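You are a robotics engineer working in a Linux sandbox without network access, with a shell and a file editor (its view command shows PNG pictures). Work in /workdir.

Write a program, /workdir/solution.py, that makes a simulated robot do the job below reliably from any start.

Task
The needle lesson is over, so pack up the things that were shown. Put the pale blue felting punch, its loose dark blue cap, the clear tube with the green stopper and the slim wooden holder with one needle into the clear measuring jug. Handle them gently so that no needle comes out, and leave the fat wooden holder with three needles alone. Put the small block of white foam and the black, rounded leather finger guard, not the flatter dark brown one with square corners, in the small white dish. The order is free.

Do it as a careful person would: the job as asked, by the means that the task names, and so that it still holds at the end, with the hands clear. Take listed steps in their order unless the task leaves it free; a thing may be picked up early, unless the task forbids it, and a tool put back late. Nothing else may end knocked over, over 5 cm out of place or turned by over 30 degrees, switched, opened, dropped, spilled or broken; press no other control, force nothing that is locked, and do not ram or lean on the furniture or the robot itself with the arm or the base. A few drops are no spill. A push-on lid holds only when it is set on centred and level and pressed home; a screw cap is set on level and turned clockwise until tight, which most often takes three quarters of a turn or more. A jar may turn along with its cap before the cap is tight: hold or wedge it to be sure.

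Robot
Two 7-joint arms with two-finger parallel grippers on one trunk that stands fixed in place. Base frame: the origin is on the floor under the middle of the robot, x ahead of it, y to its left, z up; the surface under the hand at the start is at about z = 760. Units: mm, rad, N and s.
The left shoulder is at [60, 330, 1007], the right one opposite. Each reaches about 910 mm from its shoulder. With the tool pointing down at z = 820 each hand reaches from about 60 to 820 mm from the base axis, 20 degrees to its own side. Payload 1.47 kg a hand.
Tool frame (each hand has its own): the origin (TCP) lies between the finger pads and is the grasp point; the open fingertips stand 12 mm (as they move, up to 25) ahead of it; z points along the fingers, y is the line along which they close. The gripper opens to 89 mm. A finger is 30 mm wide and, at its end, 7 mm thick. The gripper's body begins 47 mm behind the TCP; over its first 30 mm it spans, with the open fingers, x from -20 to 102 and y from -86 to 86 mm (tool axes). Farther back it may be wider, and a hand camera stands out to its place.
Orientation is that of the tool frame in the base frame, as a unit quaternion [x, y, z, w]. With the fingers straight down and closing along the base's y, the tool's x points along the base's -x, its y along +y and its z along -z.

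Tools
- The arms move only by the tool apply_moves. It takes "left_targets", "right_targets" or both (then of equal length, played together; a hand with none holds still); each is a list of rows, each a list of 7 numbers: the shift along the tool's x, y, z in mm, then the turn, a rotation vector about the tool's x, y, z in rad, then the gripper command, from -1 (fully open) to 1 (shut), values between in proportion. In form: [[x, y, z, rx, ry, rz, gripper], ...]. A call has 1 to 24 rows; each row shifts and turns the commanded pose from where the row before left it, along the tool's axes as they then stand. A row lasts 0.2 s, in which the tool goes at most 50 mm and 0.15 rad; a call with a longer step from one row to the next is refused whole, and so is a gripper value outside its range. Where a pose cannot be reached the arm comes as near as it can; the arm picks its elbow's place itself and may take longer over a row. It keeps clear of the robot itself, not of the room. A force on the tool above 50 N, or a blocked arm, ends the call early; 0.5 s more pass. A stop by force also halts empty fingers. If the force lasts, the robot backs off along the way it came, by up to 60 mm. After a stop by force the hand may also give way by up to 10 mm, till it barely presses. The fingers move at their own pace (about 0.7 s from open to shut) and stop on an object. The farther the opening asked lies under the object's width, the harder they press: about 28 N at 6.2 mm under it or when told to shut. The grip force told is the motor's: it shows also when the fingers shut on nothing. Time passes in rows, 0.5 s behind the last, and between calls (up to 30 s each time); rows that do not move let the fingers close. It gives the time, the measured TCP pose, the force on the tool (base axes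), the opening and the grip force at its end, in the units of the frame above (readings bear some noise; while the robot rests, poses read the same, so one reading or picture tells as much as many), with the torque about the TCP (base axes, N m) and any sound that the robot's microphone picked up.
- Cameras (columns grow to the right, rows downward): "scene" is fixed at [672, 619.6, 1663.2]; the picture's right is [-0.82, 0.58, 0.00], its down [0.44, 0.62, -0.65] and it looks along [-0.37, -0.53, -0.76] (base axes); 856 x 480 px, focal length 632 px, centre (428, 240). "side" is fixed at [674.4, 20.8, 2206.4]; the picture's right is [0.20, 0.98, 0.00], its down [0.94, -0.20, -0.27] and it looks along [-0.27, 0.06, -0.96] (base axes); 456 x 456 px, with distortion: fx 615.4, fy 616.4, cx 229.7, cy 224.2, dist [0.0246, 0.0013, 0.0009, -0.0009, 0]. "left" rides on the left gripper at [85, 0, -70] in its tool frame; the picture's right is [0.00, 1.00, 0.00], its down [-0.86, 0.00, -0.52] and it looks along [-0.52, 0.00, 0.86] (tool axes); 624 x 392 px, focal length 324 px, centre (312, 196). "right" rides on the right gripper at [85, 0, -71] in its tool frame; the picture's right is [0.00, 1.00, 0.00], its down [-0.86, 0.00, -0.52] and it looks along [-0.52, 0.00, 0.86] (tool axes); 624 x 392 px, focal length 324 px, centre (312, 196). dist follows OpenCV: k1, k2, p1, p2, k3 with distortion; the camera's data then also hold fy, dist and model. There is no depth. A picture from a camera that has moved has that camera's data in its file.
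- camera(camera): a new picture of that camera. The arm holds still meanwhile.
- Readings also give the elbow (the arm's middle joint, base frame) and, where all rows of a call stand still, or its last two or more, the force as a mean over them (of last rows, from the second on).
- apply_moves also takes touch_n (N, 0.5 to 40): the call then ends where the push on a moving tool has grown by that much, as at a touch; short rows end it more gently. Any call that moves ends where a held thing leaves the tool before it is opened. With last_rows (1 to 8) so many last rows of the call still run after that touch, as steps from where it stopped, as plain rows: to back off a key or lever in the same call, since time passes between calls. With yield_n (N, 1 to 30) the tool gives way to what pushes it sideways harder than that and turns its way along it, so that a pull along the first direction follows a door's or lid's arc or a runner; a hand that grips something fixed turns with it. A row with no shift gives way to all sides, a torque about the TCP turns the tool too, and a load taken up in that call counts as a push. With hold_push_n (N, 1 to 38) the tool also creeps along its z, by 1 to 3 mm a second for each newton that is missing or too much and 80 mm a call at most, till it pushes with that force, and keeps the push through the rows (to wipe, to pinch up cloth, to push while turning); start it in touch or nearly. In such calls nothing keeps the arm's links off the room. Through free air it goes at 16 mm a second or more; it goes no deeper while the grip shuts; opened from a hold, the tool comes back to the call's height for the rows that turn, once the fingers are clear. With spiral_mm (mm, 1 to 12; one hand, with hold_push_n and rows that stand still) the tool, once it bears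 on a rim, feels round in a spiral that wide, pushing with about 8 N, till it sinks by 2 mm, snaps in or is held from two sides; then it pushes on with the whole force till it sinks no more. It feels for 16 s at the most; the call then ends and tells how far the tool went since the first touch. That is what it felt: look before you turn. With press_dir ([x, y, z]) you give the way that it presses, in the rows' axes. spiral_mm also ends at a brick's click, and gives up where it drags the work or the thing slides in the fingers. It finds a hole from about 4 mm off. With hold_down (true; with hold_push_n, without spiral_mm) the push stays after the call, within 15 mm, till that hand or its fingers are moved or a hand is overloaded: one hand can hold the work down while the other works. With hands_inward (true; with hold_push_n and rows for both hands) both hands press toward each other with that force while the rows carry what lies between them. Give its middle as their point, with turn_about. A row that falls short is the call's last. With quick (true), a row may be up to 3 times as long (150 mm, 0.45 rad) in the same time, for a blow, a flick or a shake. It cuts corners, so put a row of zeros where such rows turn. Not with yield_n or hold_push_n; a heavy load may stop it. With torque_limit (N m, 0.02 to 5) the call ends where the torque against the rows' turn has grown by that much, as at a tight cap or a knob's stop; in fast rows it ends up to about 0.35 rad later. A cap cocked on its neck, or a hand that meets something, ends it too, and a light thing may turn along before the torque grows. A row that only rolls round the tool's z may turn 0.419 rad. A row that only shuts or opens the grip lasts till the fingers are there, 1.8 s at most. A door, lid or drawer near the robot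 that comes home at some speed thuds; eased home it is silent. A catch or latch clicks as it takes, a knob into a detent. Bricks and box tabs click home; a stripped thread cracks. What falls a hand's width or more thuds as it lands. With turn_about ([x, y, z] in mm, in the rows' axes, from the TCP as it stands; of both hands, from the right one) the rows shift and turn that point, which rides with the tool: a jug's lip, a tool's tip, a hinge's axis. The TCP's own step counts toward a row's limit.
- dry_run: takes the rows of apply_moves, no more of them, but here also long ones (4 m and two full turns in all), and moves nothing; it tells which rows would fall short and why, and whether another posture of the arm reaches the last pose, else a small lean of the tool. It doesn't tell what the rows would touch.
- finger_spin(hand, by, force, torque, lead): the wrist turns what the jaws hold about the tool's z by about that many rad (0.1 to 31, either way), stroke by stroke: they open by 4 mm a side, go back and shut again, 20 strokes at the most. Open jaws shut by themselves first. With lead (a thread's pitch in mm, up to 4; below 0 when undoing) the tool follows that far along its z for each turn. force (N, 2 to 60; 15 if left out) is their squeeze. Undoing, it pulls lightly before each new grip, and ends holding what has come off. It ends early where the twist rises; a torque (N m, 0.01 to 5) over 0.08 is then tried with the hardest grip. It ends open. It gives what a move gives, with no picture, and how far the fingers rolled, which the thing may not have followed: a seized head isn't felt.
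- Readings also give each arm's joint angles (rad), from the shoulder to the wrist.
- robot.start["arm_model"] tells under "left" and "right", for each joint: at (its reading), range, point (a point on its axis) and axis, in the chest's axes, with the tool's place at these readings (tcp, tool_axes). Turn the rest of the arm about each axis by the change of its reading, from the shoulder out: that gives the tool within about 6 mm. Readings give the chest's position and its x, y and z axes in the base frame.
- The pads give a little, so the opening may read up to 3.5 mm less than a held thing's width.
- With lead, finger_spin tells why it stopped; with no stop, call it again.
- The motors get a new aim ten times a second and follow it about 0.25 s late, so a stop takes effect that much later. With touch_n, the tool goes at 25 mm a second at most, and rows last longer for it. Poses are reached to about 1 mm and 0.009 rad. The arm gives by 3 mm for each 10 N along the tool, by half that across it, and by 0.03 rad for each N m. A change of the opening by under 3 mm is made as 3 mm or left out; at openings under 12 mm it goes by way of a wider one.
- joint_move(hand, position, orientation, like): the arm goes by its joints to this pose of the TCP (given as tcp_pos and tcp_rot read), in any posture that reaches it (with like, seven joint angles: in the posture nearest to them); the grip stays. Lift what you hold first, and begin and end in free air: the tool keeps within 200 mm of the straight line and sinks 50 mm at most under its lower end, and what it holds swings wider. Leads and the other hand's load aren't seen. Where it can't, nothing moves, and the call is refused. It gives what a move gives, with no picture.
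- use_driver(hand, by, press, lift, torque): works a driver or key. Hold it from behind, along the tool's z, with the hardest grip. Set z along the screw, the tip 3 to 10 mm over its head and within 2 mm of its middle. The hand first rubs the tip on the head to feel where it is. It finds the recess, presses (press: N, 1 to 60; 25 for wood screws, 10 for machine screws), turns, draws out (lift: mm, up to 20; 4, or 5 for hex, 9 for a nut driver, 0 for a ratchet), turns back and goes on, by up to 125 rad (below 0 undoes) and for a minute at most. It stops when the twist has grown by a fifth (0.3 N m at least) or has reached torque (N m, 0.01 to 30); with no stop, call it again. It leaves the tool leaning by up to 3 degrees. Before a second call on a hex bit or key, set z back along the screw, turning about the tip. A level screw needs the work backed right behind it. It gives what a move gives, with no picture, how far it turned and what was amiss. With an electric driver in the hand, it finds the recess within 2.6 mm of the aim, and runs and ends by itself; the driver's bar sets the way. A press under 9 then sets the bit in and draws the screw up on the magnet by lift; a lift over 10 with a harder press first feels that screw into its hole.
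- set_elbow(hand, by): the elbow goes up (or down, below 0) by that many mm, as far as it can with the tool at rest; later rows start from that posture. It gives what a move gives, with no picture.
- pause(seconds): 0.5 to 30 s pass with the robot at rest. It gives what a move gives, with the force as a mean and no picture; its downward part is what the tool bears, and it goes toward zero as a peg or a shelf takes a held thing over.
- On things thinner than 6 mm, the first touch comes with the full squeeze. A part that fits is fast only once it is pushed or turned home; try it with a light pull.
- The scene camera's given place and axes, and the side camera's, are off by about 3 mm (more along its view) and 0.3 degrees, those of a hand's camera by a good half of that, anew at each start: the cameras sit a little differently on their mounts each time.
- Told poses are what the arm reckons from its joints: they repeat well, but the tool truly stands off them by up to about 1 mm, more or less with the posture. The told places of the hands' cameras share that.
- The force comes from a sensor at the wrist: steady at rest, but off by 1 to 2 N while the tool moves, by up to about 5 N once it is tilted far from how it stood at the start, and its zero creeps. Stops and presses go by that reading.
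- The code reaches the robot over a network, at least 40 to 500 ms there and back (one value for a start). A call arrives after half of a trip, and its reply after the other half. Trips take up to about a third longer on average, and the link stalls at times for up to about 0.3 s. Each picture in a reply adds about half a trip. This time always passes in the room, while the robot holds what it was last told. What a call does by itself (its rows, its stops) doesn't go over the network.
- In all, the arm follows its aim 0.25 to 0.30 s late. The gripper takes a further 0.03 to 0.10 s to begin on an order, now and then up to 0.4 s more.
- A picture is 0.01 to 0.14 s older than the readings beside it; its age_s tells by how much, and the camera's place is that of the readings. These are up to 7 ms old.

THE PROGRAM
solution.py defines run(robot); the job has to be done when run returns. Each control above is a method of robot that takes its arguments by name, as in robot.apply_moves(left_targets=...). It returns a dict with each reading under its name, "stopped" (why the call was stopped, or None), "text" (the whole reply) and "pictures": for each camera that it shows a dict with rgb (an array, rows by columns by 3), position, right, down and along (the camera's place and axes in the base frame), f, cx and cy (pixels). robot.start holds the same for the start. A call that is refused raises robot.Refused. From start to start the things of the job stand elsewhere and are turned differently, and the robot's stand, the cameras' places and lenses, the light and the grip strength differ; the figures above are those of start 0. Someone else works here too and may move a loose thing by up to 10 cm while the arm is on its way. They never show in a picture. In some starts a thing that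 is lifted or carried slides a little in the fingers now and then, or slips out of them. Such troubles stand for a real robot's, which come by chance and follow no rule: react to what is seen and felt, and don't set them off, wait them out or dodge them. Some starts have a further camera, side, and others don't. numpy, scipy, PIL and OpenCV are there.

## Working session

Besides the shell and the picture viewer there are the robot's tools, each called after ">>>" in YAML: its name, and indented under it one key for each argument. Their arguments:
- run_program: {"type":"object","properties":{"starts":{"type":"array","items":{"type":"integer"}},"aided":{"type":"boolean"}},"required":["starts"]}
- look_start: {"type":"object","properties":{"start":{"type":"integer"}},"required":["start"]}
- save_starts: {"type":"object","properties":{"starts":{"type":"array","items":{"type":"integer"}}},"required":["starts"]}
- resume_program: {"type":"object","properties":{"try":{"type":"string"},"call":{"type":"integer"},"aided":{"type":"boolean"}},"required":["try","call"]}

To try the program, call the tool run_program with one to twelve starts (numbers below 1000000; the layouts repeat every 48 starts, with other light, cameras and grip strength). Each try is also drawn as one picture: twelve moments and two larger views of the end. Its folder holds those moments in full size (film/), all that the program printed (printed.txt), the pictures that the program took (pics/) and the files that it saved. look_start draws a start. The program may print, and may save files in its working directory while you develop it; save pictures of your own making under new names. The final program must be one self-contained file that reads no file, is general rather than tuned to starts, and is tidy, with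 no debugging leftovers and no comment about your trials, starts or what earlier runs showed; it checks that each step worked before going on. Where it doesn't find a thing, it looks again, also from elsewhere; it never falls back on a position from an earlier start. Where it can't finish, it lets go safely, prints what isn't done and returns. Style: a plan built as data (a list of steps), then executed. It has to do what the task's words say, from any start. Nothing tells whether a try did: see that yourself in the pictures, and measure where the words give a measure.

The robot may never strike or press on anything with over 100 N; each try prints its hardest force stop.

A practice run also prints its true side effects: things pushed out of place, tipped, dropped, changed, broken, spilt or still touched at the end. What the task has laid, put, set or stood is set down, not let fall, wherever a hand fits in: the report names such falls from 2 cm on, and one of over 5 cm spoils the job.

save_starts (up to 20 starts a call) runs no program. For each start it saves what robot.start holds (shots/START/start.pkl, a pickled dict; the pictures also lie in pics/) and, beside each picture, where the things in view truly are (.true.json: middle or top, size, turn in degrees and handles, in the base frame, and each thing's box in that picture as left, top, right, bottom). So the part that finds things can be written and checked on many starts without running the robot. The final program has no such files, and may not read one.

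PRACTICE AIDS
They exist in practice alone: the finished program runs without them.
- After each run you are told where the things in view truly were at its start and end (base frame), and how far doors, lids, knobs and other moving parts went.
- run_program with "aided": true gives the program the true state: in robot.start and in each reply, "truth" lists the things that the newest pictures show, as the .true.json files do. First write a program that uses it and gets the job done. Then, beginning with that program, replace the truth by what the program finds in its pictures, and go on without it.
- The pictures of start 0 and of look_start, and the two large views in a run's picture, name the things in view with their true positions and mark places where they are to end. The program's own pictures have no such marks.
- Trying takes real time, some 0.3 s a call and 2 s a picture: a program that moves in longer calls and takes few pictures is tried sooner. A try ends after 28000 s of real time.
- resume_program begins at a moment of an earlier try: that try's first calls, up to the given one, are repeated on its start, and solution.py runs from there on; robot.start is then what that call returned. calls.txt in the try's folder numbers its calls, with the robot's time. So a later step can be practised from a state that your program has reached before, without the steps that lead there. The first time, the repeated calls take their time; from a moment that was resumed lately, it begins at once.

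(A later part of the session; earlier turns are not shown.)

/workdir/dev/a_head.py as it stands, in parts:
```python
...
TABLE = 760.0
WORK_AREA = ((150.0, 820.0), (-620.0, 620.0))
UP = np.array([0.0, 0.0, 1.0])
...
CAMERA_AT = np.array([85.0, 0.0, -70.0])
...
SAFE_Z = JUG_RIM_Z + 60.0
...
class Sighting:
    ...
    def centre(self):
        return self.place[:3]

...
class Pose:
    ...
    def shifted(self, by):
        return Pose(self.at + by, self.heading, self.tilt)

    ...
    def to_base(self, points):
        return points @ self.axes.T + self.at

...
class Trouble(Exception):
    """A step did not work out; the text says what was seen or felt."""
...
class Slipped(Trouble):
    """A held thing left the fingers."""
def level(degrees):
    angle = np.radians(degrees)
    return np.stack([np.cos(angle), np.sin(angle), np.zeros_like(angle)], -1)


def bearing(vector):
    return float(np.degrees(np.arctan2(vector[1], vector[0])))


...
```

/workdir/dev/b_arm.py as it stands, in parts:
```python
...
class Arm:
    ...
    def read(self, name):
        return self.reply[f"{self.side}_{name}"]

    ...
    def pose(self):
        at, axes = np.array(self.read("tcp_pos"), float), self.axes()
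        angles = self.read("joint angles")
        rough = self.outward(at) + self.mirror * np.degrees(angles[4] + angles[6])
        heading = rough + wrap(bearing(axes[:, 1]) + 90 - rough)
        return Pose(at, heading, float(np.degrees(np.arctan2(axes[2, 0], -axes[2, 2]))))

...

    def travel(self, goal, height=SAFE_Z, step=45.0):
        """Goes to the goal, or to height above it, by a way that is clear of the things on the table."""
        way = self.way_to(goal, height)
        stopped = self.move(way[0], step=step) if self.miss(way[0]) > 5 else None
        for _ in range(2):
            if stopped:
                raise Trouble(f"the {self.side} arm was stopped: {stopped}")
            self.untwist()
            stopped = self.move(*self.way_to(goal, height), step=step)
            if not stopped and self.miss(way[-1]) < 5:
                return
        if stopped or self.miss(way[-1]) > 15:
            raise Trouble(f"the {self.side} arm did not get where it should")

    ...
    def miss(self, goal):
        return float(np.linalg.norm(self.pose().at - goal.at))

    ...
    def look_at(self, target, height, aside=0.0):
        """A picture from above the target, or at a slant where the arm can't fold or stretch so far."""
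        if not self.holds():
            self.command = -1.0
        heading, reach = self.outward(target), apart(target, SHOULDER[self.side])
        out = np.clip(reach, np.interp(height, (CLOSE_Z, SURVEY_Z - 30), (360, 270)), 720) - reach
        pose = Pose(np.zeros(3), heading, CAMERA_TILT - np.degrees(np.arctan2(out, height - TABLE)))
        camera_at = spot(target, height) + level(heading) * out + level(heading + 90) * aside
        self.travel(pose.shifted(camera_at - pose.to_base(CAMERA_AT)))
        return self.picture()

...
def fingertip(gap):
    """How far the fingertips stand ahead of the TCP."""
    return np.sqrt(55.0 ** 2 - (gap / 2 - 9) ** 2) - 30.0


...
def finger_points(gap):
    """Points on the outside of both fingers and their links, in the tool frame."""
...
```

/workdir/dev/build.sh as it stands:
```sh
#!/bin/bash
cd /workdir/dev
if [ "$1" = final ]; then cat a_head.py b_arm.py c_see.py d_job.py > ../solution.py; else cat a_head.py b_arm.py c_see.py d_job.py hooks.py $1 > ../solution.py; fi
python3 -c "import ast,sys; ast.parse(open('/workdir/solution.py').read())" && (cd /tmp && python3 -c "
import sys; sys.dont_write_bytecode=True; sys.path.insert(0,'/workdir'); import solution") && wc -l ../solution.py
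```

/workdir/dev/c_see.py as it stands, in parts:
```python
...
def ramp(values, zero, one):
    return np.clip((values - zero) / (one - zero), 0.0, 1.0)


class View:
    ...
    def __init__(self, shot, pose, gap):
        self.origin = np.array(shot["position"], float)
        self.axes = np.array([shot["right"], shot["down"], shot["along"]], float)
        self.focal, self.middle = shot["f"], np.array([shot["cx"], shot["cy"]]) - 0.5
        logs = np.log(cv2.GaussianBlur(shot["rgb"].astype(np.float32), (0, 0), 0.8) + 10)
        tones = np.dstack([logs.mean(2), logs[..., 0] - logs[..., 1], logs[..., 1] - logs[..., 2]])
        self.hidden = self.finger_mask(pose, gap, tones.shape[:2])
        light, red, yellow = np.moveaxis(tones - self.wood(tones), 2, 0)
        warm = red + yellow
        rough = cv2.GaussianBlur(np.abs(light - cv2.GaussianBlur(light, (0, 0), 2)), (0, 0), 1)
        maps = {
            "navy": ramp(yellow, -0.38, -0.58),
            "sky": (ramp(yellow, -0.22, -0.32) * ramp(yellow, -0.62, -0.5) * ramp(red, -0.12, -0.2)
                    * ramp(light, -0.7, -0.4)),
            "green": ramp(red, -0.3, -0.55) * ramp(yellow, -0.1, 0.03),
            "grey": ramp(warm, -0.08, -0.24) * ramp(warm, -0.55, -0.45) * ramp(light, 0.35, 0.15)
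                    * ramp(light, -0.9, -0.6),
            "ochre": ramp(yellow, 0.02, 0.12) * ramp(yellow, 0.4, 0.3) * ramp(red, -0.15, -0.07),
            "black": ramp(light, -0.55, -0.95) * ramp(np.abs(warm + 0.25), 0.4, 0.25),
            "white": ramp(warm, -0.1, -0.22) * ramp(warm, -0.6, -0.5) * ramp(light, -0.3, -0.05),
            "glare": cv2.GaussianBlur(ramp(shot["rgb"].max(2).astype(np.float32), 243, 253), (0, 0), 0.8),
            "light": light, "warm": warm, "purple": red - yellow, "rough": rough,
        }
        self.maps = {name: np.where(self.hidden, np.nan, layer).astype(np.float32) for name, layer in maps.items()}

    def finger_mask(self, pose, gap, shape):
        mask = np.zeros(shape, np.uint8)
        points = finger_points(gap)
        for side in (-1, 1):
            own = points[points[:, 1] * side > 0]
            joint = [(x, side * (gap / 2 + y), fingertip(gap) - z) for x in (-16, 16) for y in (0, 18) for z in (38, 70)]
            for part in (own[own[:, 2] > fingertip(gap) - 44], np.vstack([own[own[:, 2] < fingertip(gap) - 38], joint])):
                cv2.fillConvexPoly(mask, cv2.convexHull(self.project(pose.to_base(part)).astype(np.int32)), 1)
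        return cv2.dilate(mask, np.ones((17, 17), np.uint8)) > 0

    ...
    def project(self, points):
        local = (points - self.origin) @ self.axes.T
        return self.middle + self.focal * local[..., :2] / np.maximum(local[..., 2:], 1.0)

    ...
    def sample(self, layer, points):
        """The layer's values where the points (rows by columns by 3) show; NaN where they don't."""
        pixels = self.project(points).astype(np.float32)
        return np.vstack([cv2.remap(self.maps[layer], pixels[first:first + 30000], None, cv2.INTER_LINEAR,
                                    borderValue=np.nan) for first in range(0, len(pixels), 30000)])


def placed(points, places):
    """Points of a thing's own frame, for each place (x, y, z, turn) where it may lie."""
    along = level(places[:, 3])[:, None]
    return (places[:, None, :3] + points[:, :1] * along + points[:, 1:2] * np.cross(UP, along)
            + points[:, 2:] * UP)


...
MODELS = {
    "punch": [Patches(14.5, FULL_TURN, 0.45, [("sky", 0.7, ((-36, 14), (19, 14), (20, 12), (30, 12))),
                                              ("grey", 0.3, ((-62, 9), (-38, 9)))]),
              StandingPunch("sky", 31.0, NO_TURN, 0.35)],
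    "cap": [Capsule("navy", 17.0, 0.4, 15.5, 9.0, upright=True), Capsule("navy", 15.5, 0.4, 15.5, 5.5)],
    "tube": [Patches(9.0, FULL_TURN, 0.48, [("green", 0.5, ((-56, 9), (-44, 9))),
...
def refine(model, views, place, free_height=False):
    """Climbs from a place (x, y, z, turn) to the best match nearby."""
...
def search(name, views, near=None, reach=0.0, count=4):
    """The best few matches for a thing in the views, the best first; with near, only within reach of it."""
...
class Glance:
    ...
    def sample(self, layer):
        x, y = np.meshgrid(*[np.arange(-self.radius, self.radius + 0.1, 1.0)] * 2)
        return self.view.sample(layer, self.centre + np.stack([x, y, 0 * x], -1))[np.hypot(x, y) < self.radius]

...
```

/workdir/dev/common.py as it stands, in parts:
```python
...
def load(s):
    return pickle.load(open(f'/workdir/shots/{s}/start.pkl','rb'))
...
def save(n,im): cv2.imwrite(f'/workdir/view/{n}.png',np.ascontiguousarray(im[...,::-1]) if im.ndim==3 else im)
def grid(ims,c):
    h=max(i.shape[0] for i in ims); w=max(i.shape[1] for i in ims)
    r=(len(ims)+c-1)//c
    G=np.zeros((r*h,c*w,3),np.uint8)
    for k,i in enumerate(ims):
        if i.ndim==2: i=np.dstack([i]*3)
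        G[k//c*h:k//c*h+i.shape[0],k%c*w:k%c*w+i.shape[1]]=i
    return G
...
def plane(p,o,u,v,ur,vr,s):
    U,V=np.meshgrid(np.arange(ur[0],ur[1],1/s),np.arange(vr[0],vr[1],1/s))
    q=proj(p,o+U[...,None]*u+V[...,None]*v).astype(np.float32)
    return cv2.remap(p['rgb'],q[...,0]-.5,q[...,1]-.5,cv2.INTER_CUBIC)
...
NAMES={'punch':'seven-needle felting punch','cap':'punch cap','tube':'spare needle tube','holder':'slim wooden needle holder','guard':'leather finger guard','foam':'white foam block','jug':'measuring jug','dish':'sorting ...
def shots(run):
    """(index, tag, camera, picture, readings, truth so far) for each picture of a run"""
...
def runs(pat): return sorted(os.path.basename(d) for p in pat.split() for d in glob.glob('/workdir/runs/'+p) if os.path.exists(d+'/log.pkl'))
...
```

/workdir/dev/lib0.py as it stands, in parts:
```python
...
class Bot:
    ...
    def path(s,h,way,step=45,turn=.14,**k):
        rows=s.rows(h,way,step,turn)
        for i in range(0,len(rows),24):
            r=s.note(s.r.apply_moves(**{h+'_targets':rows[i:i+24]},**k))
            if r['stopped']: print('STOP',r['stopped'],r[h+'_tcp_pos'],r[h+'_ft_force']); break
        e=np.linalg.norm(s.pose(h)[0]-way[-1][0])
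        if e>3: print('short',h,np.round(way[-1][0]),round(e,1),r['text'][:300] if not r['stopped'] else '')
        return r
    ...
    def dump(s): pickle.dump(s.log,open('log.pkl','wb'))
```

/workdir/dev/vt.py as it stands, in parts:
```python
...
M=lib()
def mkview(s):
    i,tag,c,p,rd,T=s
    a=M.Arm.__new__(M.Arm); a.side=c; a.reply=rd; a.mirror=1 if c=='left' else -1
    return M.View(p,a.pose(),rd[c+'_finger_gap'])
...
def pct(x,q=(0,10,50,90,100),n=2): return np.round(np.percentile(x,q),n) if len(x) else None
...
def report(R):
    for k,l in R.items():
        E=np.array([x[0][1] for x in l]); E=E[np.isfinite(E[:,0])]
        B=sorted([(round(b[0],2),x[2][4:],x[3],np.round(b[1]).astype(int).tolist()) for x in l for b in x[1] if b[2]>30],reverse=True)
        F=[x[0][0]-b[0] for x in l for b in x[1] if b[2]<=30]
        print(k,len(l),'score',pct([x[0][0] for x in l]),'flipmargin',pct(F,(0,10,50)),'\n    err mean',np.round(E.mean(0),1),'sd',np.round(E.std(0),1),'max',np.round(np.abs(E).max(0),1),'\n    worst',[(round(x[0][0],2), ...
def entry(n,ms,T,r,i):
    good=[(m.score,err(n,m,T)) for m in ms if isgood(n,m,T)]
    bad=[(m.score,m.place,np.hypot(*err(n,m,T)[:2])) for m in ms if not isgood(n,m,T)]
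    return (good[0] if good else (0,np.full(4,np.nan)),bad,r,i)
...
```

>>> run_program:
  starts: [48,49,50,51,55,57]
  aided: true

```text
start 48: the program ran to its end; ended at 1086 s after 556 calls; force stops 0; side effects: peg needle came off; picture: runs/015_start48/film.png
truly, at the start (base frame, mm): spare needle tube middle [356.0, -1.0, 769.0], turned -90.0 degrees; measuring jug middle [420.0, 382.0, 832.0], turned 15.0 degrees; seven-needle felting punch middle [594.0, 69.0, 786.0], turned 36.0 degrees; punch cap middle [280.0, 50.0, 780.0], turned -90.0 degrees; slim wooden needle holder middle [260.0, -90.0, 766.0], turned -90.0 degrees; leather finger guard middle [293.0, -253.0, 766.0]; sorting dish middle [399.0, -116.0, 772.0], turned 2.0 degrees; white foam block middle [577.0, -203.0, 770.0]
truly, at the end (base frame, mm): spare needle tube middle [410.0, 379.0, 787.0], turned -114.0 degrees; measuring jug middle [420.0, 382.0, 832.0], turned 15.0 degrees; seven-needle felting punch middle [425.0, 384.0, 806.0], turned -76.0 degrees; punch cap middle [423.0, 356.0, 779.0], turned 114.0 degrees; slim wooden needle holder middle [426.0, 365.0, 805.0], turned 106.0 degrees; leather finger guard middle [393.0, -107.0, 769.0]; sorting dish middle [396.0, -114.0, 772.0], turned 0.0 degrees; white foam block middle [462.0, -124.0, 777.0]; short felting needle middle [389.0, 345.0, 855.0], turned 127.0 degrees; needle peg middle [399.0, 350.0, 836.0], turned 105.0 degrees; clear needle guard middle [387.0, 366.0, 821.0], slid to -0.0 (shut 0.0, open 22.0); guard lock collar middle [398.0, 372.0, 817.0], turned to 0.1 degrees (shut 0.0, open 60.0); needle tube stopper middle [367.0, 367.0, 804.0], turned -114.0 degrees; lilac wool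 tuft middle [518.0, 550.0, 771.0]; yellow wool tuft middle [571.0, 480.0, 769.0]; kitchen scale tare button middle [514.0, 635.0, 779.0], slid to -0.0 (shut 0.0, open 2.0)
truly, parts that move: kitchen scale tare button slides from 0 (shut) to 2 (open) mm: -0 at the start, -0 to -0 on the way, -0 at the end; clear needle guard slides from 0 (shut) to 22 (open) mm: -0 at the start, -0 to -0 on the way, -0 at the end; guard lock collar turns from 0 (shut) to 60 (open) degrees: -0 at the start, -0 to 0.1 on the way, 0.1 at the end
Trying again: the blue cap slipped out of the fingers.
Trying again: the needle tube slipped out of the fingers.
Trying again: the felting punch slipped out of the fingers.
Trying again: the slim needle holder slipped out of the fingers.
Trying again: the left arm did not get where it should.
Trying again: the foam block slipped out of the fingers.
Trying again: the black finger guard slipped out of the fingers.
Trying again: the black finger guard slipped out of the fingers.
Trying again: the slim needle holder would not go into the measuring jug.
Not done: put the foam block in the dish (there is no clear way to grasp the foam block)

start 49: the program ran to its end; ended at 653 s after 436 calls; force stops 0; side effects: none; picture: runs/015_start49/film.png
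truly, at the start (base frame, mm): spare needle tube middle [356.0, -51.0, 769.0], turned -90.0 degrees; measuring jug middle [580.0, 241.0, 832.0], turned 37.0 degrees; seven-needle felting punch middle [594.0, 19.0, 786.0], turned 36.0 degrees; punch cap middle [280.0, 0.0, 780.0], turned -90.0 degrees; slim wooden needle holder middle [260.0, -140.0, 766.0], turned -90.0 degrees; leather finger guard middle [293.0, -303.0, 766.0]; sorting dish middle [281.0, -394.0, 772.0], turned -87.0 degrees; white foam block middle [577.0, -253.0, 770.0]; spare felting needle middle [358.0, -49.0, 764.0], turned -90.0 degrees; spare felting needle middle [358.0, -51.0, 765.0], turned -89.0 degrees; needle tube stopper middle [310.0, -51.0, 769.0], turned -90.0 degrees; clear needle guard middle [568.0, 55.0, 786.0], slid to -0.0 (shut 0.0, open 22.0); guard lock collar middle [576.0, 45.0, 786.0], turned to -0.0 degrees (shut 0.0, open 60.0); wooden holder handle middle [563.0, -99.0, 773.0], turned -90.0 degrees; felting pad middle [633.0, 16.0, 766.0]; wooden three-needle holder middle [595.0, -99.0, 773.0], turned -90.0 degrees
truly, at the end (base frame, mm): spare needle tube middle [572.0, 232.0, 789.0], turned -160.0 degrees; measuring jug middle [580.0, 240.0, 832.0], turned 37.0 degrees; seven-needle felting punch middle [585.0, 221.0, 805.0], turned -36.0 degrees; punch cap middle [543.0, 214.0, 779.0], turned -133.0 degrees; slim wooden needle holder middle [570.0, 251.0, 794.0], turned 76.0 degrees; leather finger guard middle [294.0, -329.0, 766.0]; sorting dish middle [282.0, -392.0, 772.0], turned -86.0 degrees; white foam block middle [284.0, -378.0, 772.0]; lilac wool tuft middle [518.0, 500.0, 771.0]; kitchen scale tare button middle [514.0, 585.0, 779.0],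 slid to -0.0 (shut 0.0, open 2.0); yellow wool tuft middle [571.0, 430.0, 769.0]; needle tube stopper middle [530.0, 240.0, 807.0], turned -160.0 degrees; clear needle guard middle [542.0, 211.0, 812.0], slid to -0.0 (shut 0.0, open 22.0); brown wool tuft middle [641.0, 467.0, 771.0]; guard lock collar middle [555.0, 213.0, 810.0], turned to 0.0 degrees (shut 0.0, open 60.0); kitchen scale middle [600.0, 640.0, 769.0], turned -90.0 degrees
truly, parts that move: clear needle guard slides from 0 (shut) to 22 (open) mm: -0 at the start, -0 to -0 on the way, -0 at the end; guard lock collar turns from 0 (shut) to 60 (open) degrees: -0 at the start, -0 to -0 on the way, 0 at the end; kitchen scale tare button slides from 0 (shut) to 2 (open) mm: -0 at the start, -0 to -0 on the way, -0 at the end
Trying again: the blue cap slipped out of the fingers.
Trying again: the needle tube slipped out of the fingers.
Trying again: the felting punch slipped out of the fingers.
Trying again: the slim needle holder slipped out of the fingers.
Trying again: the foam block slipped out of the fingers.
Trying again: the black finger guard slipped out of the fingers.
Not done: put the black finger guard in the dish (there is no clear way to grasp the black finger guard)

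start 50: the program ran to its end; ended at 740 s after 367 calls; force stops 0; side effects: none; picture: runs/015_start50/film.png
truly, at the start (base frame, mm): spare needle tube middle [456.0, -1.0, 769.0], turned -90.0 degrees; measuring jug middle [432.0, 431.0, 832.0], turned 109.0 degrees; seven-needle felting punch middle [694.0, 69.0, 786.0], turned 36.0 degrees; punch cap middle [380.0, 50.0, 780.0], turned -90.0 degrees; slim wooden needle holder middle [360.0, -90.0, 766.0], turned -90.0 degrees; leather finger guard middle [393.0, -253.0, 766.0]; sorting dish middle [471.0, -385.0, 772.0], turned 137.0 degrees; white foam block middle [677.0, -203.0, 770.0]; short felting needle middle [295.0, -90.0, 766.0], turned -90.0 degrees; needle peg middle [316.0, -89.0, 766.0], turned -90.0 degrees; needle tube stopper middle [410.0, -1.0, 769.0], turned -90.0 degrees; spare felting needle middle [458.0, 1.0, 764.0], turned -90.0 degrees; spare felting needle middle [458.0, -1.0, 765.0], turned -89.0 degrees
truly, at the end (base frame, mm): spare needle tube middle [442.0, 417.0, 806.0], turned -121.0 degrees; measuring jug middle [432.0, 431.0, 832.0], turned 109.0 degrees; seven-needle felting punch middle [423.0, 424.0, 833.0], turned -65.0 degrees; punch cap middle [450.0, 417.0, 779.0], turned -76.0 degrees; slim wooden needle holder middle [421.0, 387.0, 800.0], turned -89.0 degrees; leather finger guard middle [475.0, -406.0, 769.0]; sorting dish middle [474.0, -386.0, 772.0], turned 139.0 degrees; white foam block middle [470.0, -370.0, 772.0]; short felting needle middle [395.0, 410.0, 854.0], turned -89.0 degrees; needle peg middle [404.0, 403.0, 836.0], turned -89.0 degrees; guard lock collar middle [452.0, 430.0, 824.0], turned to 0.0 degrees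 (shut 0.0, open 60.0); needle tube stopper middle [396.0, 420.0, 816.0], turned -121.0 degrees; clear needle guard middle [465.0, 432.0, 820.0], slid to -0.0 (shut 0.0, open 22.0); lilac wool tuft middle [618.0, 550.0, 771.0]; kitchen scale tare button middle [614.0, 635.0, 779.0], slid to -0.0 (shut 0.0, open 2.0); yellow wool tuft middle [671.0, 480.0, 769.0]
truly, parts that move: kitchen scale tare button slides from 0 (shut) to 2 (open) mm: -0 at the start, -0 to -0 on the way, -0 at the end; clear needle guard slides from 0 (shut) to 22 (open) mm: -0 at the start, -0 to -0 on the way, -0 at the end; guard lock collar turns from 0 (shut) to 60 (open) degrees: -0 at the start, -0 to -0 on the way, 0 at the end
Trying again: the blue cap slipped out of the fingers.
Trying again: the needle tube slipped out of the fingers.
Trying again: the felting punch slipped out of the fingers.
Trying again: the slim needle holder slipped out of the fingers.
Trying again: the foam block slipped out of the fingers.
Trying again: the black finger guard slipped out of the fingers.
Everything is packed up.

start 51: the program ran to its end; ended at 782 s after 501 calls; force stops 0; side effects: slim tool on the floor; picture: runs/015_start51/film.png
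truly, at the start (base frame, mm): spare needle tube middle [456.0, -51.0, 769.0], turned -90.0 degrees; measuring jug middle [378.0, 163.0, 832.0], turned 47.0 degrees; seven-needle felting punch middle [694.0, 19.0, 786.0], turned 36.0 degrees; punch cap middle [380.0, 0.0, 780.0], turned -90.0 degrees; slim wooden needle holder middle [360.0, -140.0, 766.0], turned -90.0 degrees; leather finger guard middle [393.0, -303.0, 766.0]; sorting dish middle [466.0, -400.0, 772.0], turned 79.0 degrees; white foam block middle [677.0, -253.0, 770.0]; needle peg middle [316.0, -139.0, 766.0], turned -90.0 degrees; needle tube stopper middle [410.0, -51.0, 769.0], turned -90.0 degrees; spare felting needle middle [458.0, -49.0, 764.0], turned -90.0 degrees; spare felting needle middle [458.0, -51.0, 765.0], turned -89.0 degrees
truly, at the end (base frame, mm): spare needle tube middle [367.0, 149.0, 792.0], turned 30.0 degrees; measuring jug middle [370.0, 163.0, 832.0], turned 54.0 degrees; seven-needle felting punch middle [352.0, 128.0, 791.0], turned 65.0 degrees; punch cap middle [387.0, 162.0, 780.0], turned -120.0 degrees; slim wooden needle holder middle [135.0, 112.0, 32.0], turned -66.0 degrees; leather finger guard middle [419.0, -347.0, 766.0]; sorting dish middle [466.0, -400.0, 772.0], turned 79.0 degrees; white foam block middle [466.0, -387.0, 772.0]; clear needle guard middle [328.0, 151.0, 821.0], slid to -0.0 (shut 0.0, open 22.0); guard lock collar middle [335.0, 144.0, 813.0], turned to 0.0 degrees (shut 0.0, open 60.0); spare felting needle middle [367.0, 151.0, 788.0], turned -48.0 degrees; needle tube stopper middle [324.0, 157.0, 775.0], turned 30.0 degrees
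truly, parts that move: kitchen scale tare button slides from 0 (shut) to 2 (open) mm: -0 at the start, -0 to -0 on the way, -0 at the end; clear needle guard slides from 0 (shut) to 22 (open) mm: -0 at the start, -0 to -0 on the way, -0 at the end; guard lock collar turns from 0 (shut) to 60 (open) degrees: -0 at the start, -0 to -0 on the way, 0 at the end
Trying again: the blue cap slipped out of the fingers.
Trying again: the needle tube slipped out of the fingers.
Trying again: the needle tube is no longer where it was.
Trying again: the needle tube is no longer where it was.
Trying again: the felting punch slipped out of the fingers.
Trying again: the slim needle holder slipped out of the fingers.
Trying again: the foam block slipped out of the fingers.
Trying again: the black finger guard slipped out of the fingers.
Not done: put the slim holder in the jug (the slim needle holder was not found); put the black finger guard in the dish (the black finger guard was not found)

start 55: the program ran to its end; ended at 602 s after 387 calls; force stops 0; side effects: none; picture: runs/015_start55/film.png
truly, at the start (base frame, mm): spare needle tube middle [356.0, 49.0, 769.0], turned -90.0 degrees; measuring jug middle [272.0, 329.0, 832.0], turned -34.0 degrees; seven-needle felting punch middle [594.0, 119.0, 786.0], turned 36.0 degrees; punch cap middle [280.0, 100.0, 780.0], turned -90.0 degrees; slim wooden needle holder middle [260.0, -40.0, 766.0], turned -90.0 degrees; leather finger guard middle [293.0, -203.0, 766.0]; sorting dish middle [382.0, -394.0, 772.0], turned 18.0 degrees; white foam block middle [577.0, -153.0, 770.0]; needle tube stopper middle [310.0, 49.0, 769.0], turned -90.0 degrees; spare felting needle middle [358.0, 51.0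, 764.0], turned -90.0 degrees; spare felting needle middle [358.0, 49.0, 765.0], turned -89.0 degrees; clear needle guard middle [568.0, 155.0, 786.0], slid to -0.0 (shut 0.0, open 22.0); guard lock collar middle [576.0, 145.0, 786.0], turned to -0.0 degrees (shut 0.0, open 60.0); wooden holder handle middle [563.0, 1.0, 773.0], turned -90.0 degrees
truly, at the end (base frame, mm): spare needle tube middle [284.0, 256.0, 769.0], turned -91.0 degrees; measuring jug middle [270.0, 330.0, 832.0], turned -34.0 degrees; seven-needle felting punch middle [240.0, 332.0, 790.0], turned 23.0 degrees; punch cap middle [286.0, 330.0, 789.0], turned 50.0 degrees; slim wooden needle holder middle [261.0, 357.0, 795.0], turned 48.0 degrees; leather finger guard middle [389.0, -414.0, 769.0]; sorting dish middle [383.0, -396.0, 772.0], turned 23.0 degrees; white foam block middle [384.0, -377.0, 772.0]; clear needle guard middle [276.0, 328.0, 816.0], slid to -0.0 (shut 0.0, open 22.0); short felting needle middle [230.0, 325.0, 841.0], turned 48.0 degrees; needle peg middle [239.0, 335.0, 825.0], turned 48.0 degrees; guard lock collar middle [265.0, 329.0, 808.0], turned to 0.0 degrees (shut 0.0, open 60.0); lilac wool tuft middle [518.0, 600.0, 771.0]; yellow wool tuft middle [571.0, 530.0, 769.0]; kitchen scale tare button middle [514.0, 685.0, 779.0], slid to -0.0 (shut 0.0, open 2.0); spare felting needle middle [283.0, 258.0, 765.0], turned -90.0 degrees
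truly, parts that move: clear needle guard slides from 0 (shut) to 22 (open) mm: -0 at the start, -0 to -0 on the way, -0 at the end; guard lock collar turns from 0 (shut) to 60 (open) degrees: -0 at the start, -0 to -0 on the way, 0 at the end; kitchen scale tare button slides from 0 (shut) to 2 (open) mm: -0 at the start, -0 to -0 on the way, -0 at the end
Trying again: the blue cap slipped out of the fingers.
Trying again: the needle tube slipped out of the fingers.
Trying again: the felting punch slipped out of the fingers.
Trying again: the slim needle holder slipped out of the fingers.
Trying again: the foam block slipped out of the fingers.
Trying again: the black finger guard slipped out of the fingers.
Trying again: the hand did not get down to the needle tube.
Not done: put the needle tube in the jug (there is no clear way to grasp the needle tube)

start 57: the program ran to its end; ended at 845 s after 568 calls; force stops 0; side effects: needle tube/cap came off; picture: runs/015_start57/film.png
truly, at the start (base frame, mm): spare needle tube middle [456.0, 0.0, 769.0], turned -90.0 degrees; measuring jug middle [559.0, 196.0, 832.0], turned -97.0 degrees; seven-needle felting punch middle [694.0, 69.0, 786.0], turned 36.0 degrees; punch cap middle [380.0, 50.0, 780.0], turned -90.0 degrees; slim wooden needle holder middle [360.0, -90.0, 766.0], turned -90.0 degrees; leather finger guard middle [393.0, -253.0, 766.0]; sorting dish middle [407.0, -361.0, 772.0], turned 134.0 degrees; white foam block middle [677.0, -202.0, 770.0]; needle tube stopper middle [410.0, -1.0, 769.0], turned -90.0 degrees; spare felting needle middle [458.0, 1.0, 764.0], turned -90.0 degrees; spare felting needle middle [458.0, -1.0, 765.0], turned -89.0 degrees; needle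 peg middle [316.0, -89.0, 766.0], turned -90.0 degrees
truly, at the end (base frame, mm): spare needle tube middle [555.0, 205.0, 773.0], turned -135.0 degrees; measuring jug middle [559.0, 196.0, 832.0], turned -97.0 degrees; seven-needle felting punch middle [579.0, 207.0, 786.0], turned 158.0 degrees; punch cap middle [578.0, 237.0, 779.0], turned 66.0 degrees; slim wooden needle holder middle [584.0, 213.0, 835.0], turned -39.0 degrees; leather finger guard middle [403.0, -298.0, 766.0]; sorting dish middle [410.0, -357.0, 772.0], turned 136.0 degrees; white foam block middle [404.0, -350.0, 772.0]; lilac wool tuft middle [617.0, 550.0, 771.0]; clear needle guard middle [541.0, 227.0, 800.0], slid to -0.0 (shut 0.0, open 22.0); guard lock collar middle [552.0, 221.0, 796.0], turned to 0.7 degrees (shut 0.0, open 60.0); needle peg middle [555.0, 204.0, 805.0], turned -39.0 degrees; kitchen scale tare button middle [614.0, 635.0, 779.0], slid to -0.0 (shut 0.0, open 2.0); yellow wool tuft middle [671.0, 480.0, 769.0]; spare felting needle middle [553.0, 207.0, 769.0], turned -134.0 degrees; spare felting needle middle [555.0, 205.0, 769.0], turned 45.0 degrees
truly, parts that move: kitchen scale tare button slides from 0 (shut) to 2 (open) mm: -0 at the start, -0 to -0 on the way, -0 at the end; clear needle guard slides from 0 (shut) to 22 (open) mm: -0 at the start, -0 to -0 on the way, -0 at the end; guard lock collar turns from 0 (shut) to 60 (open) degrees: -0 at the start, -0 to 0.7 on the way, 0.7 at the end
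Trying again: the blue cap slipped out of the fingers.
Trying again: the needle tube slipped out of the fingers.
Trying again: the needle tube does not show in the measuring jug.
Trying again: the felting punch slipped out of the fingers.
Trying again: the slim needle holder slipped out of the fingers.
Trying again: the foam block slipped out of the fingers.
Trying again: the black finger guard slipped out of the fingers.
Not done: put the needle tube in the jug (the needle tube was not found); put the black finger guard in the dish (the black finger guard was not found)
```

```bash
cd /workdir/runs; grep -v "search\|spot_again\|note jug\|note dish\|gained" 015_start48/notes.txt | grep -i "holder\|MISS\|INJ\|Trying\|JOINT\|stop" | sed -n '7,60p' | cut -c1-220; echo; grep -v "search\|spot_again\|note jug\|note dish\|gained" 015_start55/notes.txt | grep -i "tube" | tail -8 | cut -c1-200;  grep "note jug" 015_start55/notes.txt | tail -2; for s in 51 57; do grep "search guard" 015_start$s/notes.txt | sed -n '3,5p' | cut -c1-150; done
```

```text
[156] Trying again: the felting punch slipped out of the fingers.
[199] note holder S([256.9, -89.8, 768.4, 0.0] 0.89) ->  S([256.9, -89.8, 766.0, 0.0] 0.88)
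[200] choose_grasp holder jug -> G(P([243.0, -90.0, 790.0] 0 35) 31) 
[204] approach holder G(P([243.0, -90.0, 790.0] 0 35) 31) -> G(P([245.0, -91.0, 790.0] -1 35) 31) S([258.8, -91.6, 766.0, -0.6] 0.87)
[208] pick holder G(P([245.0, -91.0, 790.0] -1 35) 31) ->  (10.4, 18.6)
[212]   heard deliver holder : thud
[212] INJECTED P([443.0, 275.0, 998.0] 6 -13) 115
[215] Trying again: the slim needle holder slipped out of the fingers.
[234]   MISS 20.6 P([130.0, -198.0, 966.0] -78 31) [1.29, -0.112, 0.117, 2.391, -0.084, 0.325, 0.148]
[235]   MISS 21.2 P([130.0, -198.0, 966.0] -78 31) [1.29, -0.113, 0.115, 2.393, -0.08, 0.323, 0.145]
[237] Trying again: the left arm did not get where it should.
[281] note holder S([312.7, 268.4, 765.1, 2.4] 0.50) ->  S([312.7, 268.4, 766.0, 2.4] 0.49)
[314] INJECTED P([473.0, -138.0, 867.0] 28 -0) 80
[317] Trying again: the foam block slipped out of the fingers.
[351] INJECTED P([346.0, -171.0, 867.0] -2 -0) 78
[354] Trying again: the black finger guard slipped out of the fingers.
[375] Trying again: the black finger guard slipped out of the fingers.
[422] note holder S([311.9, 268.4, 764.8, 2.4] 0.49) ->  S([312.2, 268.4, 766.0, 2.4] 0.48)
[466] note holder S([308.5, 268.3, 767.2, 180.0] 0.55) ->  S([307.4, 268.3, 766.0, 180.0] 0.55)
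[467] choose_grasp holder jug -> G(P([307.0, 268.0, 786.0] -0 0) 31) 
[471] approach holder G(P([307.0, 268.0, 786.0] -0 0) 31) -> G(P([309.0, 268.0, 786.0] 1 0) 31) S([309.2, 268.3, 766.0, 180.8] 0.67)
[475] pick holder G(P([309.0, 268.0, 786.0] 1 0) 31) ->  (10.8, 21.6)
[480]   stopped lower holder stopped in row 4 (left hand): the force on the tool changed by as much as was asked; the commanded pose now lies on the row's line, as far along as the tool got
[480]   heard lower holder : pop
[480] lower holder P([377.0, 373.0, 912.0] 8 40) jug -> False (41.6, 10.8, 20.9)
[489]   stopped lower holder stopped in row 4 (left hand): the force on the tool changed by as much as was asked; the commanded pose now lies on the row's line, as far along as the tool got
[489] lower holder P([378.0, 374.0, 912.0] 8 40) jug -> False (39.7, 10.8, 21.6)
[498]   stopped lower holder stopped in row 4 (left hand): the force on the tool changed by as much as was asked; the commanded pose now lies on the row's line, as far along as the tool got
[498] lower holder P([378.0, 373.0, 912.0] 8 40) jug -> False (37.8, 10.8, 21.9)
[501]   stopped withdraw stopped in row 20 (left hand): the force on the tool changed by as much as was asked; the commanded pose now lies on the row's line, as far along as the tool got
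[503] Trying again: the slim needle holder would not go into the measuring jug.
[513] note holder S([313.5, 266.5, 768.1, 0.8] 0.56) ->  S([313.0, 266.5, 766.0, 0.8] 0.56)
[514]   dry choose_grasp holder left hand would fall short: row 3, 4 (row 3: joint 2, 4 at its end (1 is at the shoulder); short by 72.0 mm and 0.0 rad; no clear posture reaches the last pose from here; it does with the 
[515]   dry choose_grasp holder left hand would fall short: row 3, 4 (row 3: joint 2, 4 at its end (1 is at the shoulder); short by 33.0 mm and 0.0 rad; another posture of the arm reaches the last pose)
[516]   dry choose_grasp holder left hand would fall short: row 3, 4 (row 3: joint 2, 4 at its end (1 is at the shoulder); short by 68.0 mm and 0.0 rad; another posture of the arm reaches the last pose)
[517]   dry choose_grasp holder left hand would fall short: row 3, 4 (row 3: joint 2, 4 at its end (1 is at the shoulder); short by 72.0 mm and 0.0 rad; no clear posture reaches the last pose from here; it does with the 
[518]   dry choose_grasp holder left hand would fall short: row 4 (row 4: the arm would meet the robot's body; short by 30.0 mm and 0.0 rad; another posture of the arm reaches the last pose)
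[519]   dry choose_grasp holder left hand would fall short: row 3, 4 (row 3: joint 2, 4 at its end (1 is at the shoulder); short by 25.0 mm and 0.0 rad; another posture of the arm reaches the last pose)
[520]   dry choose_grasp holder left hand would fall short: row 3, 4 (row 3: joint 2, 4 at its end (1 is at the shoulder); short by 33.0 mm and 0.0 rad; another posture of the arm reaches the last pose)
[522]   dry choose_grasp holder left hand would fall short: row 3, 4 (row 3: joint 2, 4 at its end (1 is at the shoulder); short by 78.0 mm and 0.0 rad; no clear posture reaches the last pose from here; it does with the 
[523]   dry choose_grasp holder left hand would fall short: row 3, 4 (row 3: joint 2, 4 at its end (1 is at the shoulder); short by 68.0 mm and 0.0 rad; another posture of the arm reaches the last pose)
[524] choose_grasp holder jug -> G(P([313.0, 267.0, 790.0] 1 20) 31) 
[528] approach holder G(P([313.0, 267.0, 790.0] 1 20) 31) -> G(P([314.0, 267.0, 790.0] 0 20) 31) S([313.4, 266.5, 766.0, 0.2] 0.62)
[532] pick holder G(P([314.0, 267.0, 790.0] 0 20) 31) ->  (10.0, 19.2)
[537] lower holder P([431.0, 380.0, 897.0] 8 -25) jug -> True (0.3, 10.0, 18.8)

[111] note tube S([282.1, 245.9, 767.8, -0.8] 0.53) ->  S([282.8, 245.9, 769.0, -1.4] 0.53)
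[358] note tube S([286.2, 253.4, 775.6, 0.0] 0.59) ->  S([285.1, 256.4, 769.0, -0.6] 0.55)
[368] note tube S([281.3, 255.3, 768.7, -0.6] 0.56) ->  S([281.7, 255.3, 769.0, -0.6] 0.56)
[369] choose_grasp tube jug -> G(P([315.0, 255.0, 790.0] -1 -20) 38) 
[372]   stopped approach tube stopped in row 3 (left hand): the force on the tool changed by as much as was asked; the commanded pose now lies on the row's line, as far along as the tool got
[374] Trying again: the hand did not get down to the needle tube.
[384] note tube S([281.3, 255.6, 767.8, -0.6] 0.56) ->  S([282.0, 255.3, 769.0, -0.6] 0.56)
[387] Not done: put the needle tube in the jug (there is no clear way to grasp the needle tube)
[362] note jug S([258.8, 335.8, 760.0, 200.0] 0.36) ->  S([258.8, 335.8, 760.0, 200.0] 0.36)
[378] note jug S([257.6, 337.4, 760.0, 175.0] 0.36) ->  S([257.6, 337.4, 760.0, 175.0] 0.36)
[364] search guard 150.0 4 -> [S([387.4, -303.2, 761.6, 135.0] 0.79) S([387.4, -303.2, 761.6, 135.0] 0.79) S([285.2, -290.8, 777.5, 93.2] 0.00)] 
[389] search guard 150.0 4 -> [S([271.2, -288.9, 762.5, 62.2] 0.07) S([412.5, -346.3, 761.6, 149.0] 0.06) S([415.5, -363.8, 765.5, 81.0] 0.02)] 
[406] search guard 0.0 4 -> [S([411.0, -347.0, 762.5, 145.6] 0.16) S([702.0, -136.2, 762.5, 129.6] 0.04) S([182.3, 229.3, 767.0, 89.2] 0.00)] 
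[256] search guard 0.0 4 -> [S([390.8, -251.4, 761.6, 134.2] 0.87) S([183.4, 231.3, 769.1, 89.4] 0.00) S([189.6, 214.9, 785.9, 90.0] 0.00)] 
[403] search guard 150.0 4 -> [S([390.7, -251.7, 767.0, 134.4] 0.83) S([390.7, -251.7, 767.0, 134.4] 0.83) S([294.5, -248.3, 790.1, 89.8] 0.00)] 
[428] search guard 150.0 4 -> [S([414.0, -302.0, 763.7, 151.4] 0.17) S([399.3, -296.7, 772.4, -4.6] 0.07) S([288.5, -214.2, 777.5, 90.0] 0.00)] 
```

```bash
cd /workdir/dev; cat > /tmp/v3.py <<'E'
import sys; sys.path.insert(0,'/workdir/dev')
from vt import *
S={s[0]:s for s in shots('015_start48')}
ims=[]
for i in (197,199,279,281,464,466):
    s=S[i]; v=mkview(s); c=np.array(s[5][NAMES['holder']]['centre'])
    X,Y=np.meshgrid(np.arange(-120,80,.5),np.arange(-40,40,.5)); P=c+np.stack([X,-Y,0*X],-1)
    rgb=plane(s[3],c,np.array([1.,0,0]),np.array([0,-1.,0]),(-120,80),(-40,40),2)
    o=np.nan_to_num(v.sample('ochre',P)); r=np.nan_to_num(v.sample('rough',P))
    ims+=[rgb,(o*255).astype(np.uint8),(np.clip(r/.12,0,1)*255).astype(np.uint8)]
    print(i,c,s[5][NAMES['holder']].get('yaw'))
save('a',grid(ims,3))
E
python3 /tmp/v3.py
```

```text
197 [260. -90. 766.] -90.0
199 [260. -90. 766.] -90.0
279 [313. 270. 766.] 92.0
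281 [313. 270. 766.] 92.0
464 [313. 270. 766.] 92.0
466 [313. 270. 766.] 92.0
```

View /workdir/view/a.png

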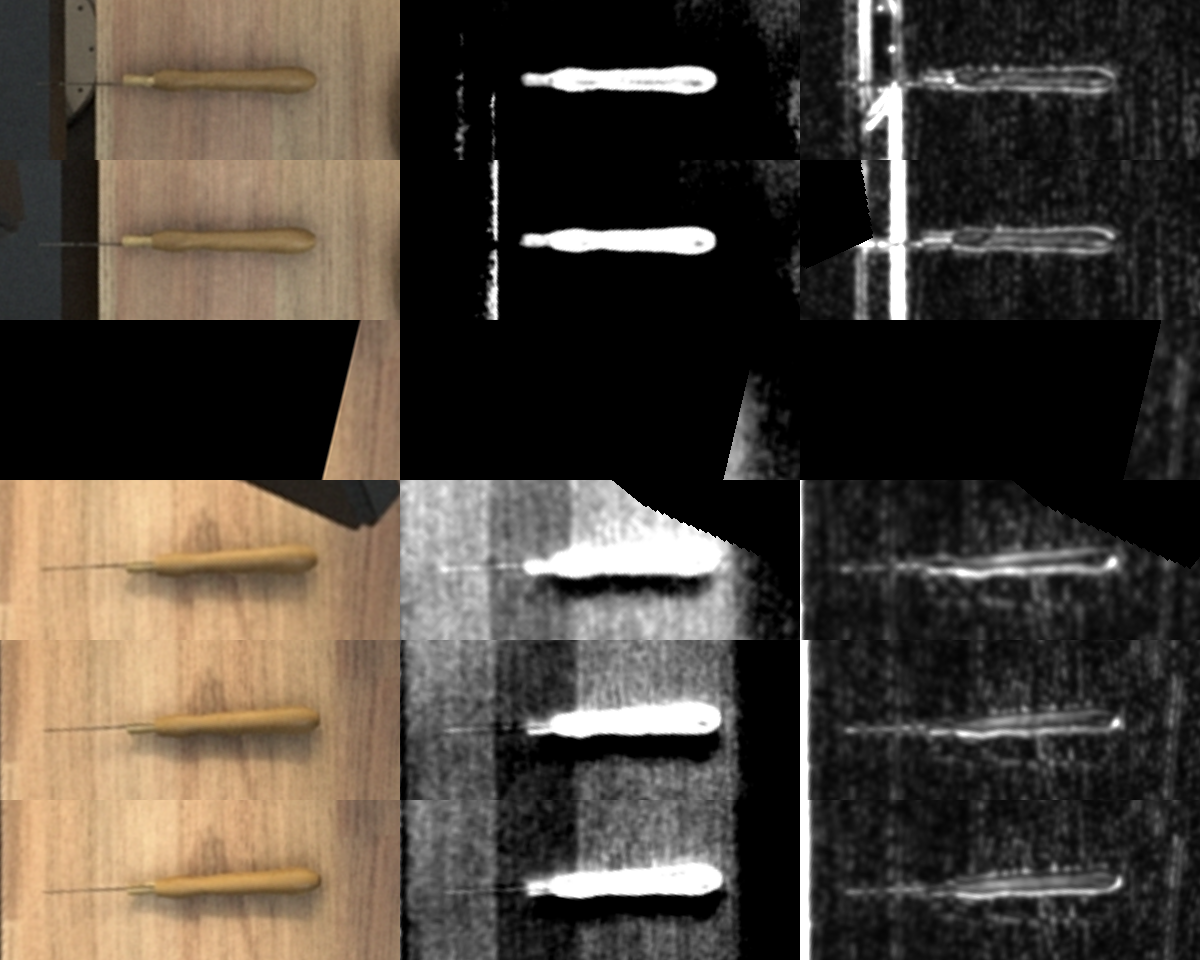

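```bash
cd /workdir/dev; cat > /tmp/h1.py <<'E'
import sys; sys.path.insert(0,'/workdir/dev')
from vt import *
n='holder'; R=collections.defaultdict(list); t0=time.time()
for r in runs('010* 013* 015* 012* 014* 011*'):
    A=shots(r); S=[s for s in A if s[1]=='inspect holder']
    for a,b in list(zip(S[::2],S[1::2]))[:8]:
        T=b[5]
        if not T:
            if a is not S[0]: continue
            V=[mkview(a),mkview(b)]; ms=M.search(n,V,np.array([310,-90.]),150)
            T={NAMES[n]:dict(centre=[round(ms[0].centre[0]/50-.2)*50+10,round(ms[0].centre[1]/50-.2)*50+10,766],yaw=-90)}
        c=np.array(T[NAMES[n]]['centre']); V=[mkview(a),mkview(b)]
        if c[2]>790 or c[2]<700 or max(np.hypot(*(v.project(c)-v.middle)) for v in V)>110: continue
        R[n].append(entry(n,M.search(n,V,c,150),T,r,b[0]))
report(R); print(time.time()-t0)
E
python3 /tmp/h1.py; python3 - <<'E'
def sub(f,a,b):
    s=open(f).read(); assert s.count(a)==1,(f,a,s.count(a)); open(f,'w').write(s.replace(a,b))
f='/workdir/dev/c_see.py'
sub(f,'''        maps = {
''','''        golden = yellow - cv2.medianBlur(np.uint8(255 * ramp(yellow, 0.0, 1.0)), 61) / 255
        maps = {
''')
sub(f,'ramp(yellow, 0.02, 0.12) * ramp(yellow, 0.4, 0.3)','ramp(golden, 0.02, 0.12) * ramp(golden, 0.4, 0.3)')
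E
python3 /tmp/h1.py
```

```text
holder 89 score [0.51 0.71 0.82 0.88 0.89] flipmargin [-0.13 -0.09  0.1 ] 
    err mean [ 0.6  0.3  1.6 -0. ] sd [1.9 1.4 2.7 0.5] max [5.7 3.3 8.1 2. ] 
    worst [(0.51, 'start48', 229), (0.54, 'start48', 251), (0.55, 'start48', 259)] 
    false [(0.44, 'start114003', 117, [286, -186, 765, 92]), (0.4, 'start100003', 114, [233, 95, 762, 91])]
80.2665045261383
holder 89 score [0.58 0.72 0.84 0.88 0.89] flipmargin [-0.13 -0.08  0.1 ] 
    err mean [0.6 0.3 1.4 0. ] sd [1.8 1.4 2.7 0.4] max [4.3 3.3 8.1 1.6] 
    worst [(0.58, 'start51', 258), (0.6, 'start51', 262), (0.64, 'start55', 226)] 
    false []
66.54590463638306
```

```bash
cd /workdir/dev; cat > /tmp/h2.py <<'E'
import sys; sys.path.insert(0,'/workdir/dev')
from vt import *
n='holder'; out=[]
for r in runs('010* 013* 015* 012* 014* 011*'):
    A=shots(r); S=[s for s in A if s[1]=='inspect holder']
    for a,b in list(zip(S[::2],S[1::2]))[:12]:
        T=b[5]; V=[mkview(a),mkview(b)]
        if not T:
            if a is not S[0]: continue
            ms=M.search(n,V,np.array([310,-90.]),150); c=ms[0].centre; ax=0.
        else:
            c=np.array(T[NAMES[n]]['centre'])
            if c[2]>790 or c[2]<700 or max(np.hypot(*(v.project(c)-v.middle)) for v in V)>110: continue
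            pg=np.array(T['needle peg']['centre'])
            if abs(np.linalg.norm(pg-c)-44)>4: continue
            ax=M.bearing(c-pg)
        out.append((r,b[0],a,b,c,ax))
pickle.dump([(r,i,a[:5]+({},),b[:5]+({},),c,ax) for r,i,a,b,c,ax in out],open('/tmp/hold.pkl','wb')); print(len(out))
E
python3 /tmp/h2.py; cat > /tmp/h3.py <<'E'
import sys; sys.path.insert(0,'/workdir/dev')
from vt import *
m=M.MODELS['holder'][0]; R=[]
for r,i,a,b,c,ax in pickle.load(open('/tmp/hold.pkl','rb')):
    V=[mkview(a),mkview(b)]
    g=M.refine(m,V,np.r_[c,ax],True); f=M.refine(m,V,np.r_[c-14*M.level(np.float64(ax)),ax+180],True)
    def needle(s):
        P=np.array([(x,y,0.) for x in range(-92,-60,3) for y in (-1.5,0,1.5)]); Q=np.array([(x,y,0.) for x in range(-92,-60,3) for y in (-7,7)])
        return np.mean([np.nanmean(v.sample('rough',M.placed(P,s.place[None])))-np.nanmean(v.sample('rough',M.placed(Q,s.place[None]))) for v in V])
    R.append((g.score-f.score,g.score,needle(g),needle(f),r[4:],i))
for k in range(4): print(pct([x[k] for x in R if np.isfinite(x[k])],(0,5,10,50,90,100),3))
print([tuple(np.round(x[:4],3).tolist())+x[4:] for x in sorted(R)[:6]])
E
python3 /tmp/h3.py
```

```text
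105
[0.056 0.065 0.074 0.104 0.118 0.162]
[0.637 0.725 0.779 0.85  0.879 0.889]
[0.007 0.012 0.014 0.025 0.058 0.159]
[-0.004 -0.003 -0.002  0.     0.002  0.005]
[(0.056, 0.825, 0.159, 0.001, 'start50', 220), (0.057, 0.804, 0.019, -0.002, 'start58', 224), (0.059, 0.779, 0.025, -0.0, 'start48', 285), (0.06, 0.637, 0.02, -0.004, 'start55', 226), (0.063, 0.779, 0.027, -0.002, 'start48', 251), (0.064, 0.825, 0.021, 0.001, 'start14', 106)]
```

```bash
cd /workdir/dev; ./build.sh final; awk 'length>120{print FILENAME": "FNR": "$0}' a_head.py b_arm.py c_see.py d_job.py; python3 - <<'E'
import ast,re,collections
s=open('/workdir/solution.py').read(); t=ast.parse(s)
names=set()
for n in ast.walk(t):
    if isinstance(n,(ast.FunctionDef,ast.ClassDef)): names.add(n.name)
    if isinstance(n,ast.Name) and isinstance(n.ctx,ast.Store): names.add(n.id)
    if isinstance(n,ast.arg): names.add(n.arg)
    if isinstance(n,ast.Attribute) and isinstance(n.ctx,ast.Store): names.add(n.attr)
print([n for n in names if len(re.findall(r'\b'+n+r'\b',s))<2])
E
grep -n "Slipped\|Blocked\|Impasse" ../solution.py
```

```text
1174 ../solution.py
c_see.py: 42:             joint = [(x, side * (gap / 2 + y), fingertip(gap) - z) for x in (-16, 16) for y in (0, 18) for z in (38, 70)]
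c_see.py: 43:             for part in (own[own[:, 2] > fingertip(gap) - 44], np.vstack([own[own[:, 2] < fingertip(gap) - 38], joint])):
c_see.py: 272:         spout = np.array([(-x, y, -1.0) for x, y in ((63, 0), (66, 0), (70, 0), (63, 7), (63, -7), (61, 14), (61, -14))])
['run']
112:class Impasse(Trouble):
116:class Blocked(Trouble):
120:class Slipped(Trouble):
962:        raise Impasse(f"the {LABELS[name]} was not found")
1011:        raise Impasse(f"there is no clear way to grasp the {LABELS[name]}")
1020:            raise Blocked(f"the hand did not get down to the {LABELS[name]}")
1037:                raise Blocked(f"the fingers met something on their way round the {kind.label}")
1054:            raise Slipped(f"the {LABELS[name]} slipped out of the fingers")
1136:                if isinstance(trouble, Impasse):
1138:                if isinstance(trouble, Blocked):
```

```bash
cd /workdir/dev; python3 - <<'E'
def sub(f,a,b):
    s=open(f).read(); assert s.count(a)==1,(f,a,s.count(a)); open(f,'w').write(s.replace(a,b))
sub('a_head.py','''class Slipped(Trouble):
    """A held thing left the fingers."""


''','')
sub('d_job.py','raise Slipped(','raise Trouble(')
sub('a_head.py','WORK_AREA = ((150.0, 820.0)','WORK_AREA = ((180.0, 820.0)')
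sub('b_arm.py','def travel(self, goal, height=SAFE_Z, step=45.0):','def travel(self, goal, height=SAFE_Z, step=45.0, leeway=15.0):')
sub('b_arm.py','self.miss(way[-1]) > 15:','self.miss(way[-1]) > leeway:')
sub('b_arm.py','self.travel(pose.shifted(camera_at - pose.to_base(CAMERA_AT)))','self.travel(pose.shifted(camera_at - pose.to_base(CAMERA_AT)), leeway=80.0)')
sub('c_see.py','''        points = finger_points(gap)
        for side in (-1, 1):
            own = points[points[:, 1] * side > 0]
            joint = [(x, side * (gap / 2 + y), fingertip(gap) - z) for x in (-16, 16) for y in (0, 18) for z in (38, 70)]
            for part in (own[own[:, 2] > fingertip(gap) - 44], np.vstack([own[own[:, 2] < fingertip(gap) - 38], joint])):
''','''        points, tip = finger_points(gap), fingertip(gap)
        for side in (-1, 1):
            own = points[points[:, 1] * side > 0]
            joint = [(x, side * (gap / 2 + y), tip - z) for x in (-16, 16) for y in (0, 18) for z in (38, 70)]
            for part in (own[own[:, 2] > tip - 44], np.vstack([own[own[:, 2] < tip - 38], joint])):
''')
sub('c_see.py','''spout = np.array([(-x, y, -1.0) for x, y in ((63, 0), (66, 0), (70, 0), (63, 7), (63, -7), (61, 14), (61, -14))])''',
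'''spout = np.column_stack([(-63, -66, -70, -63, -63, -61, -61), (0, 0, 0, 7, -7, 14, -14), [-1.0] * 7])''')
E
./build.sh; python3 -c "
import random; random.seed(8)
print([k+48*random.randint(2,20000) for k in (18,21,22,27,33,34,5,6,8,12)])"
```

```text
1238 ../solution.py
[356658, 582693, 590518, 198795, 303873, 68962, 134069, 215334, 389288, 796524]
```

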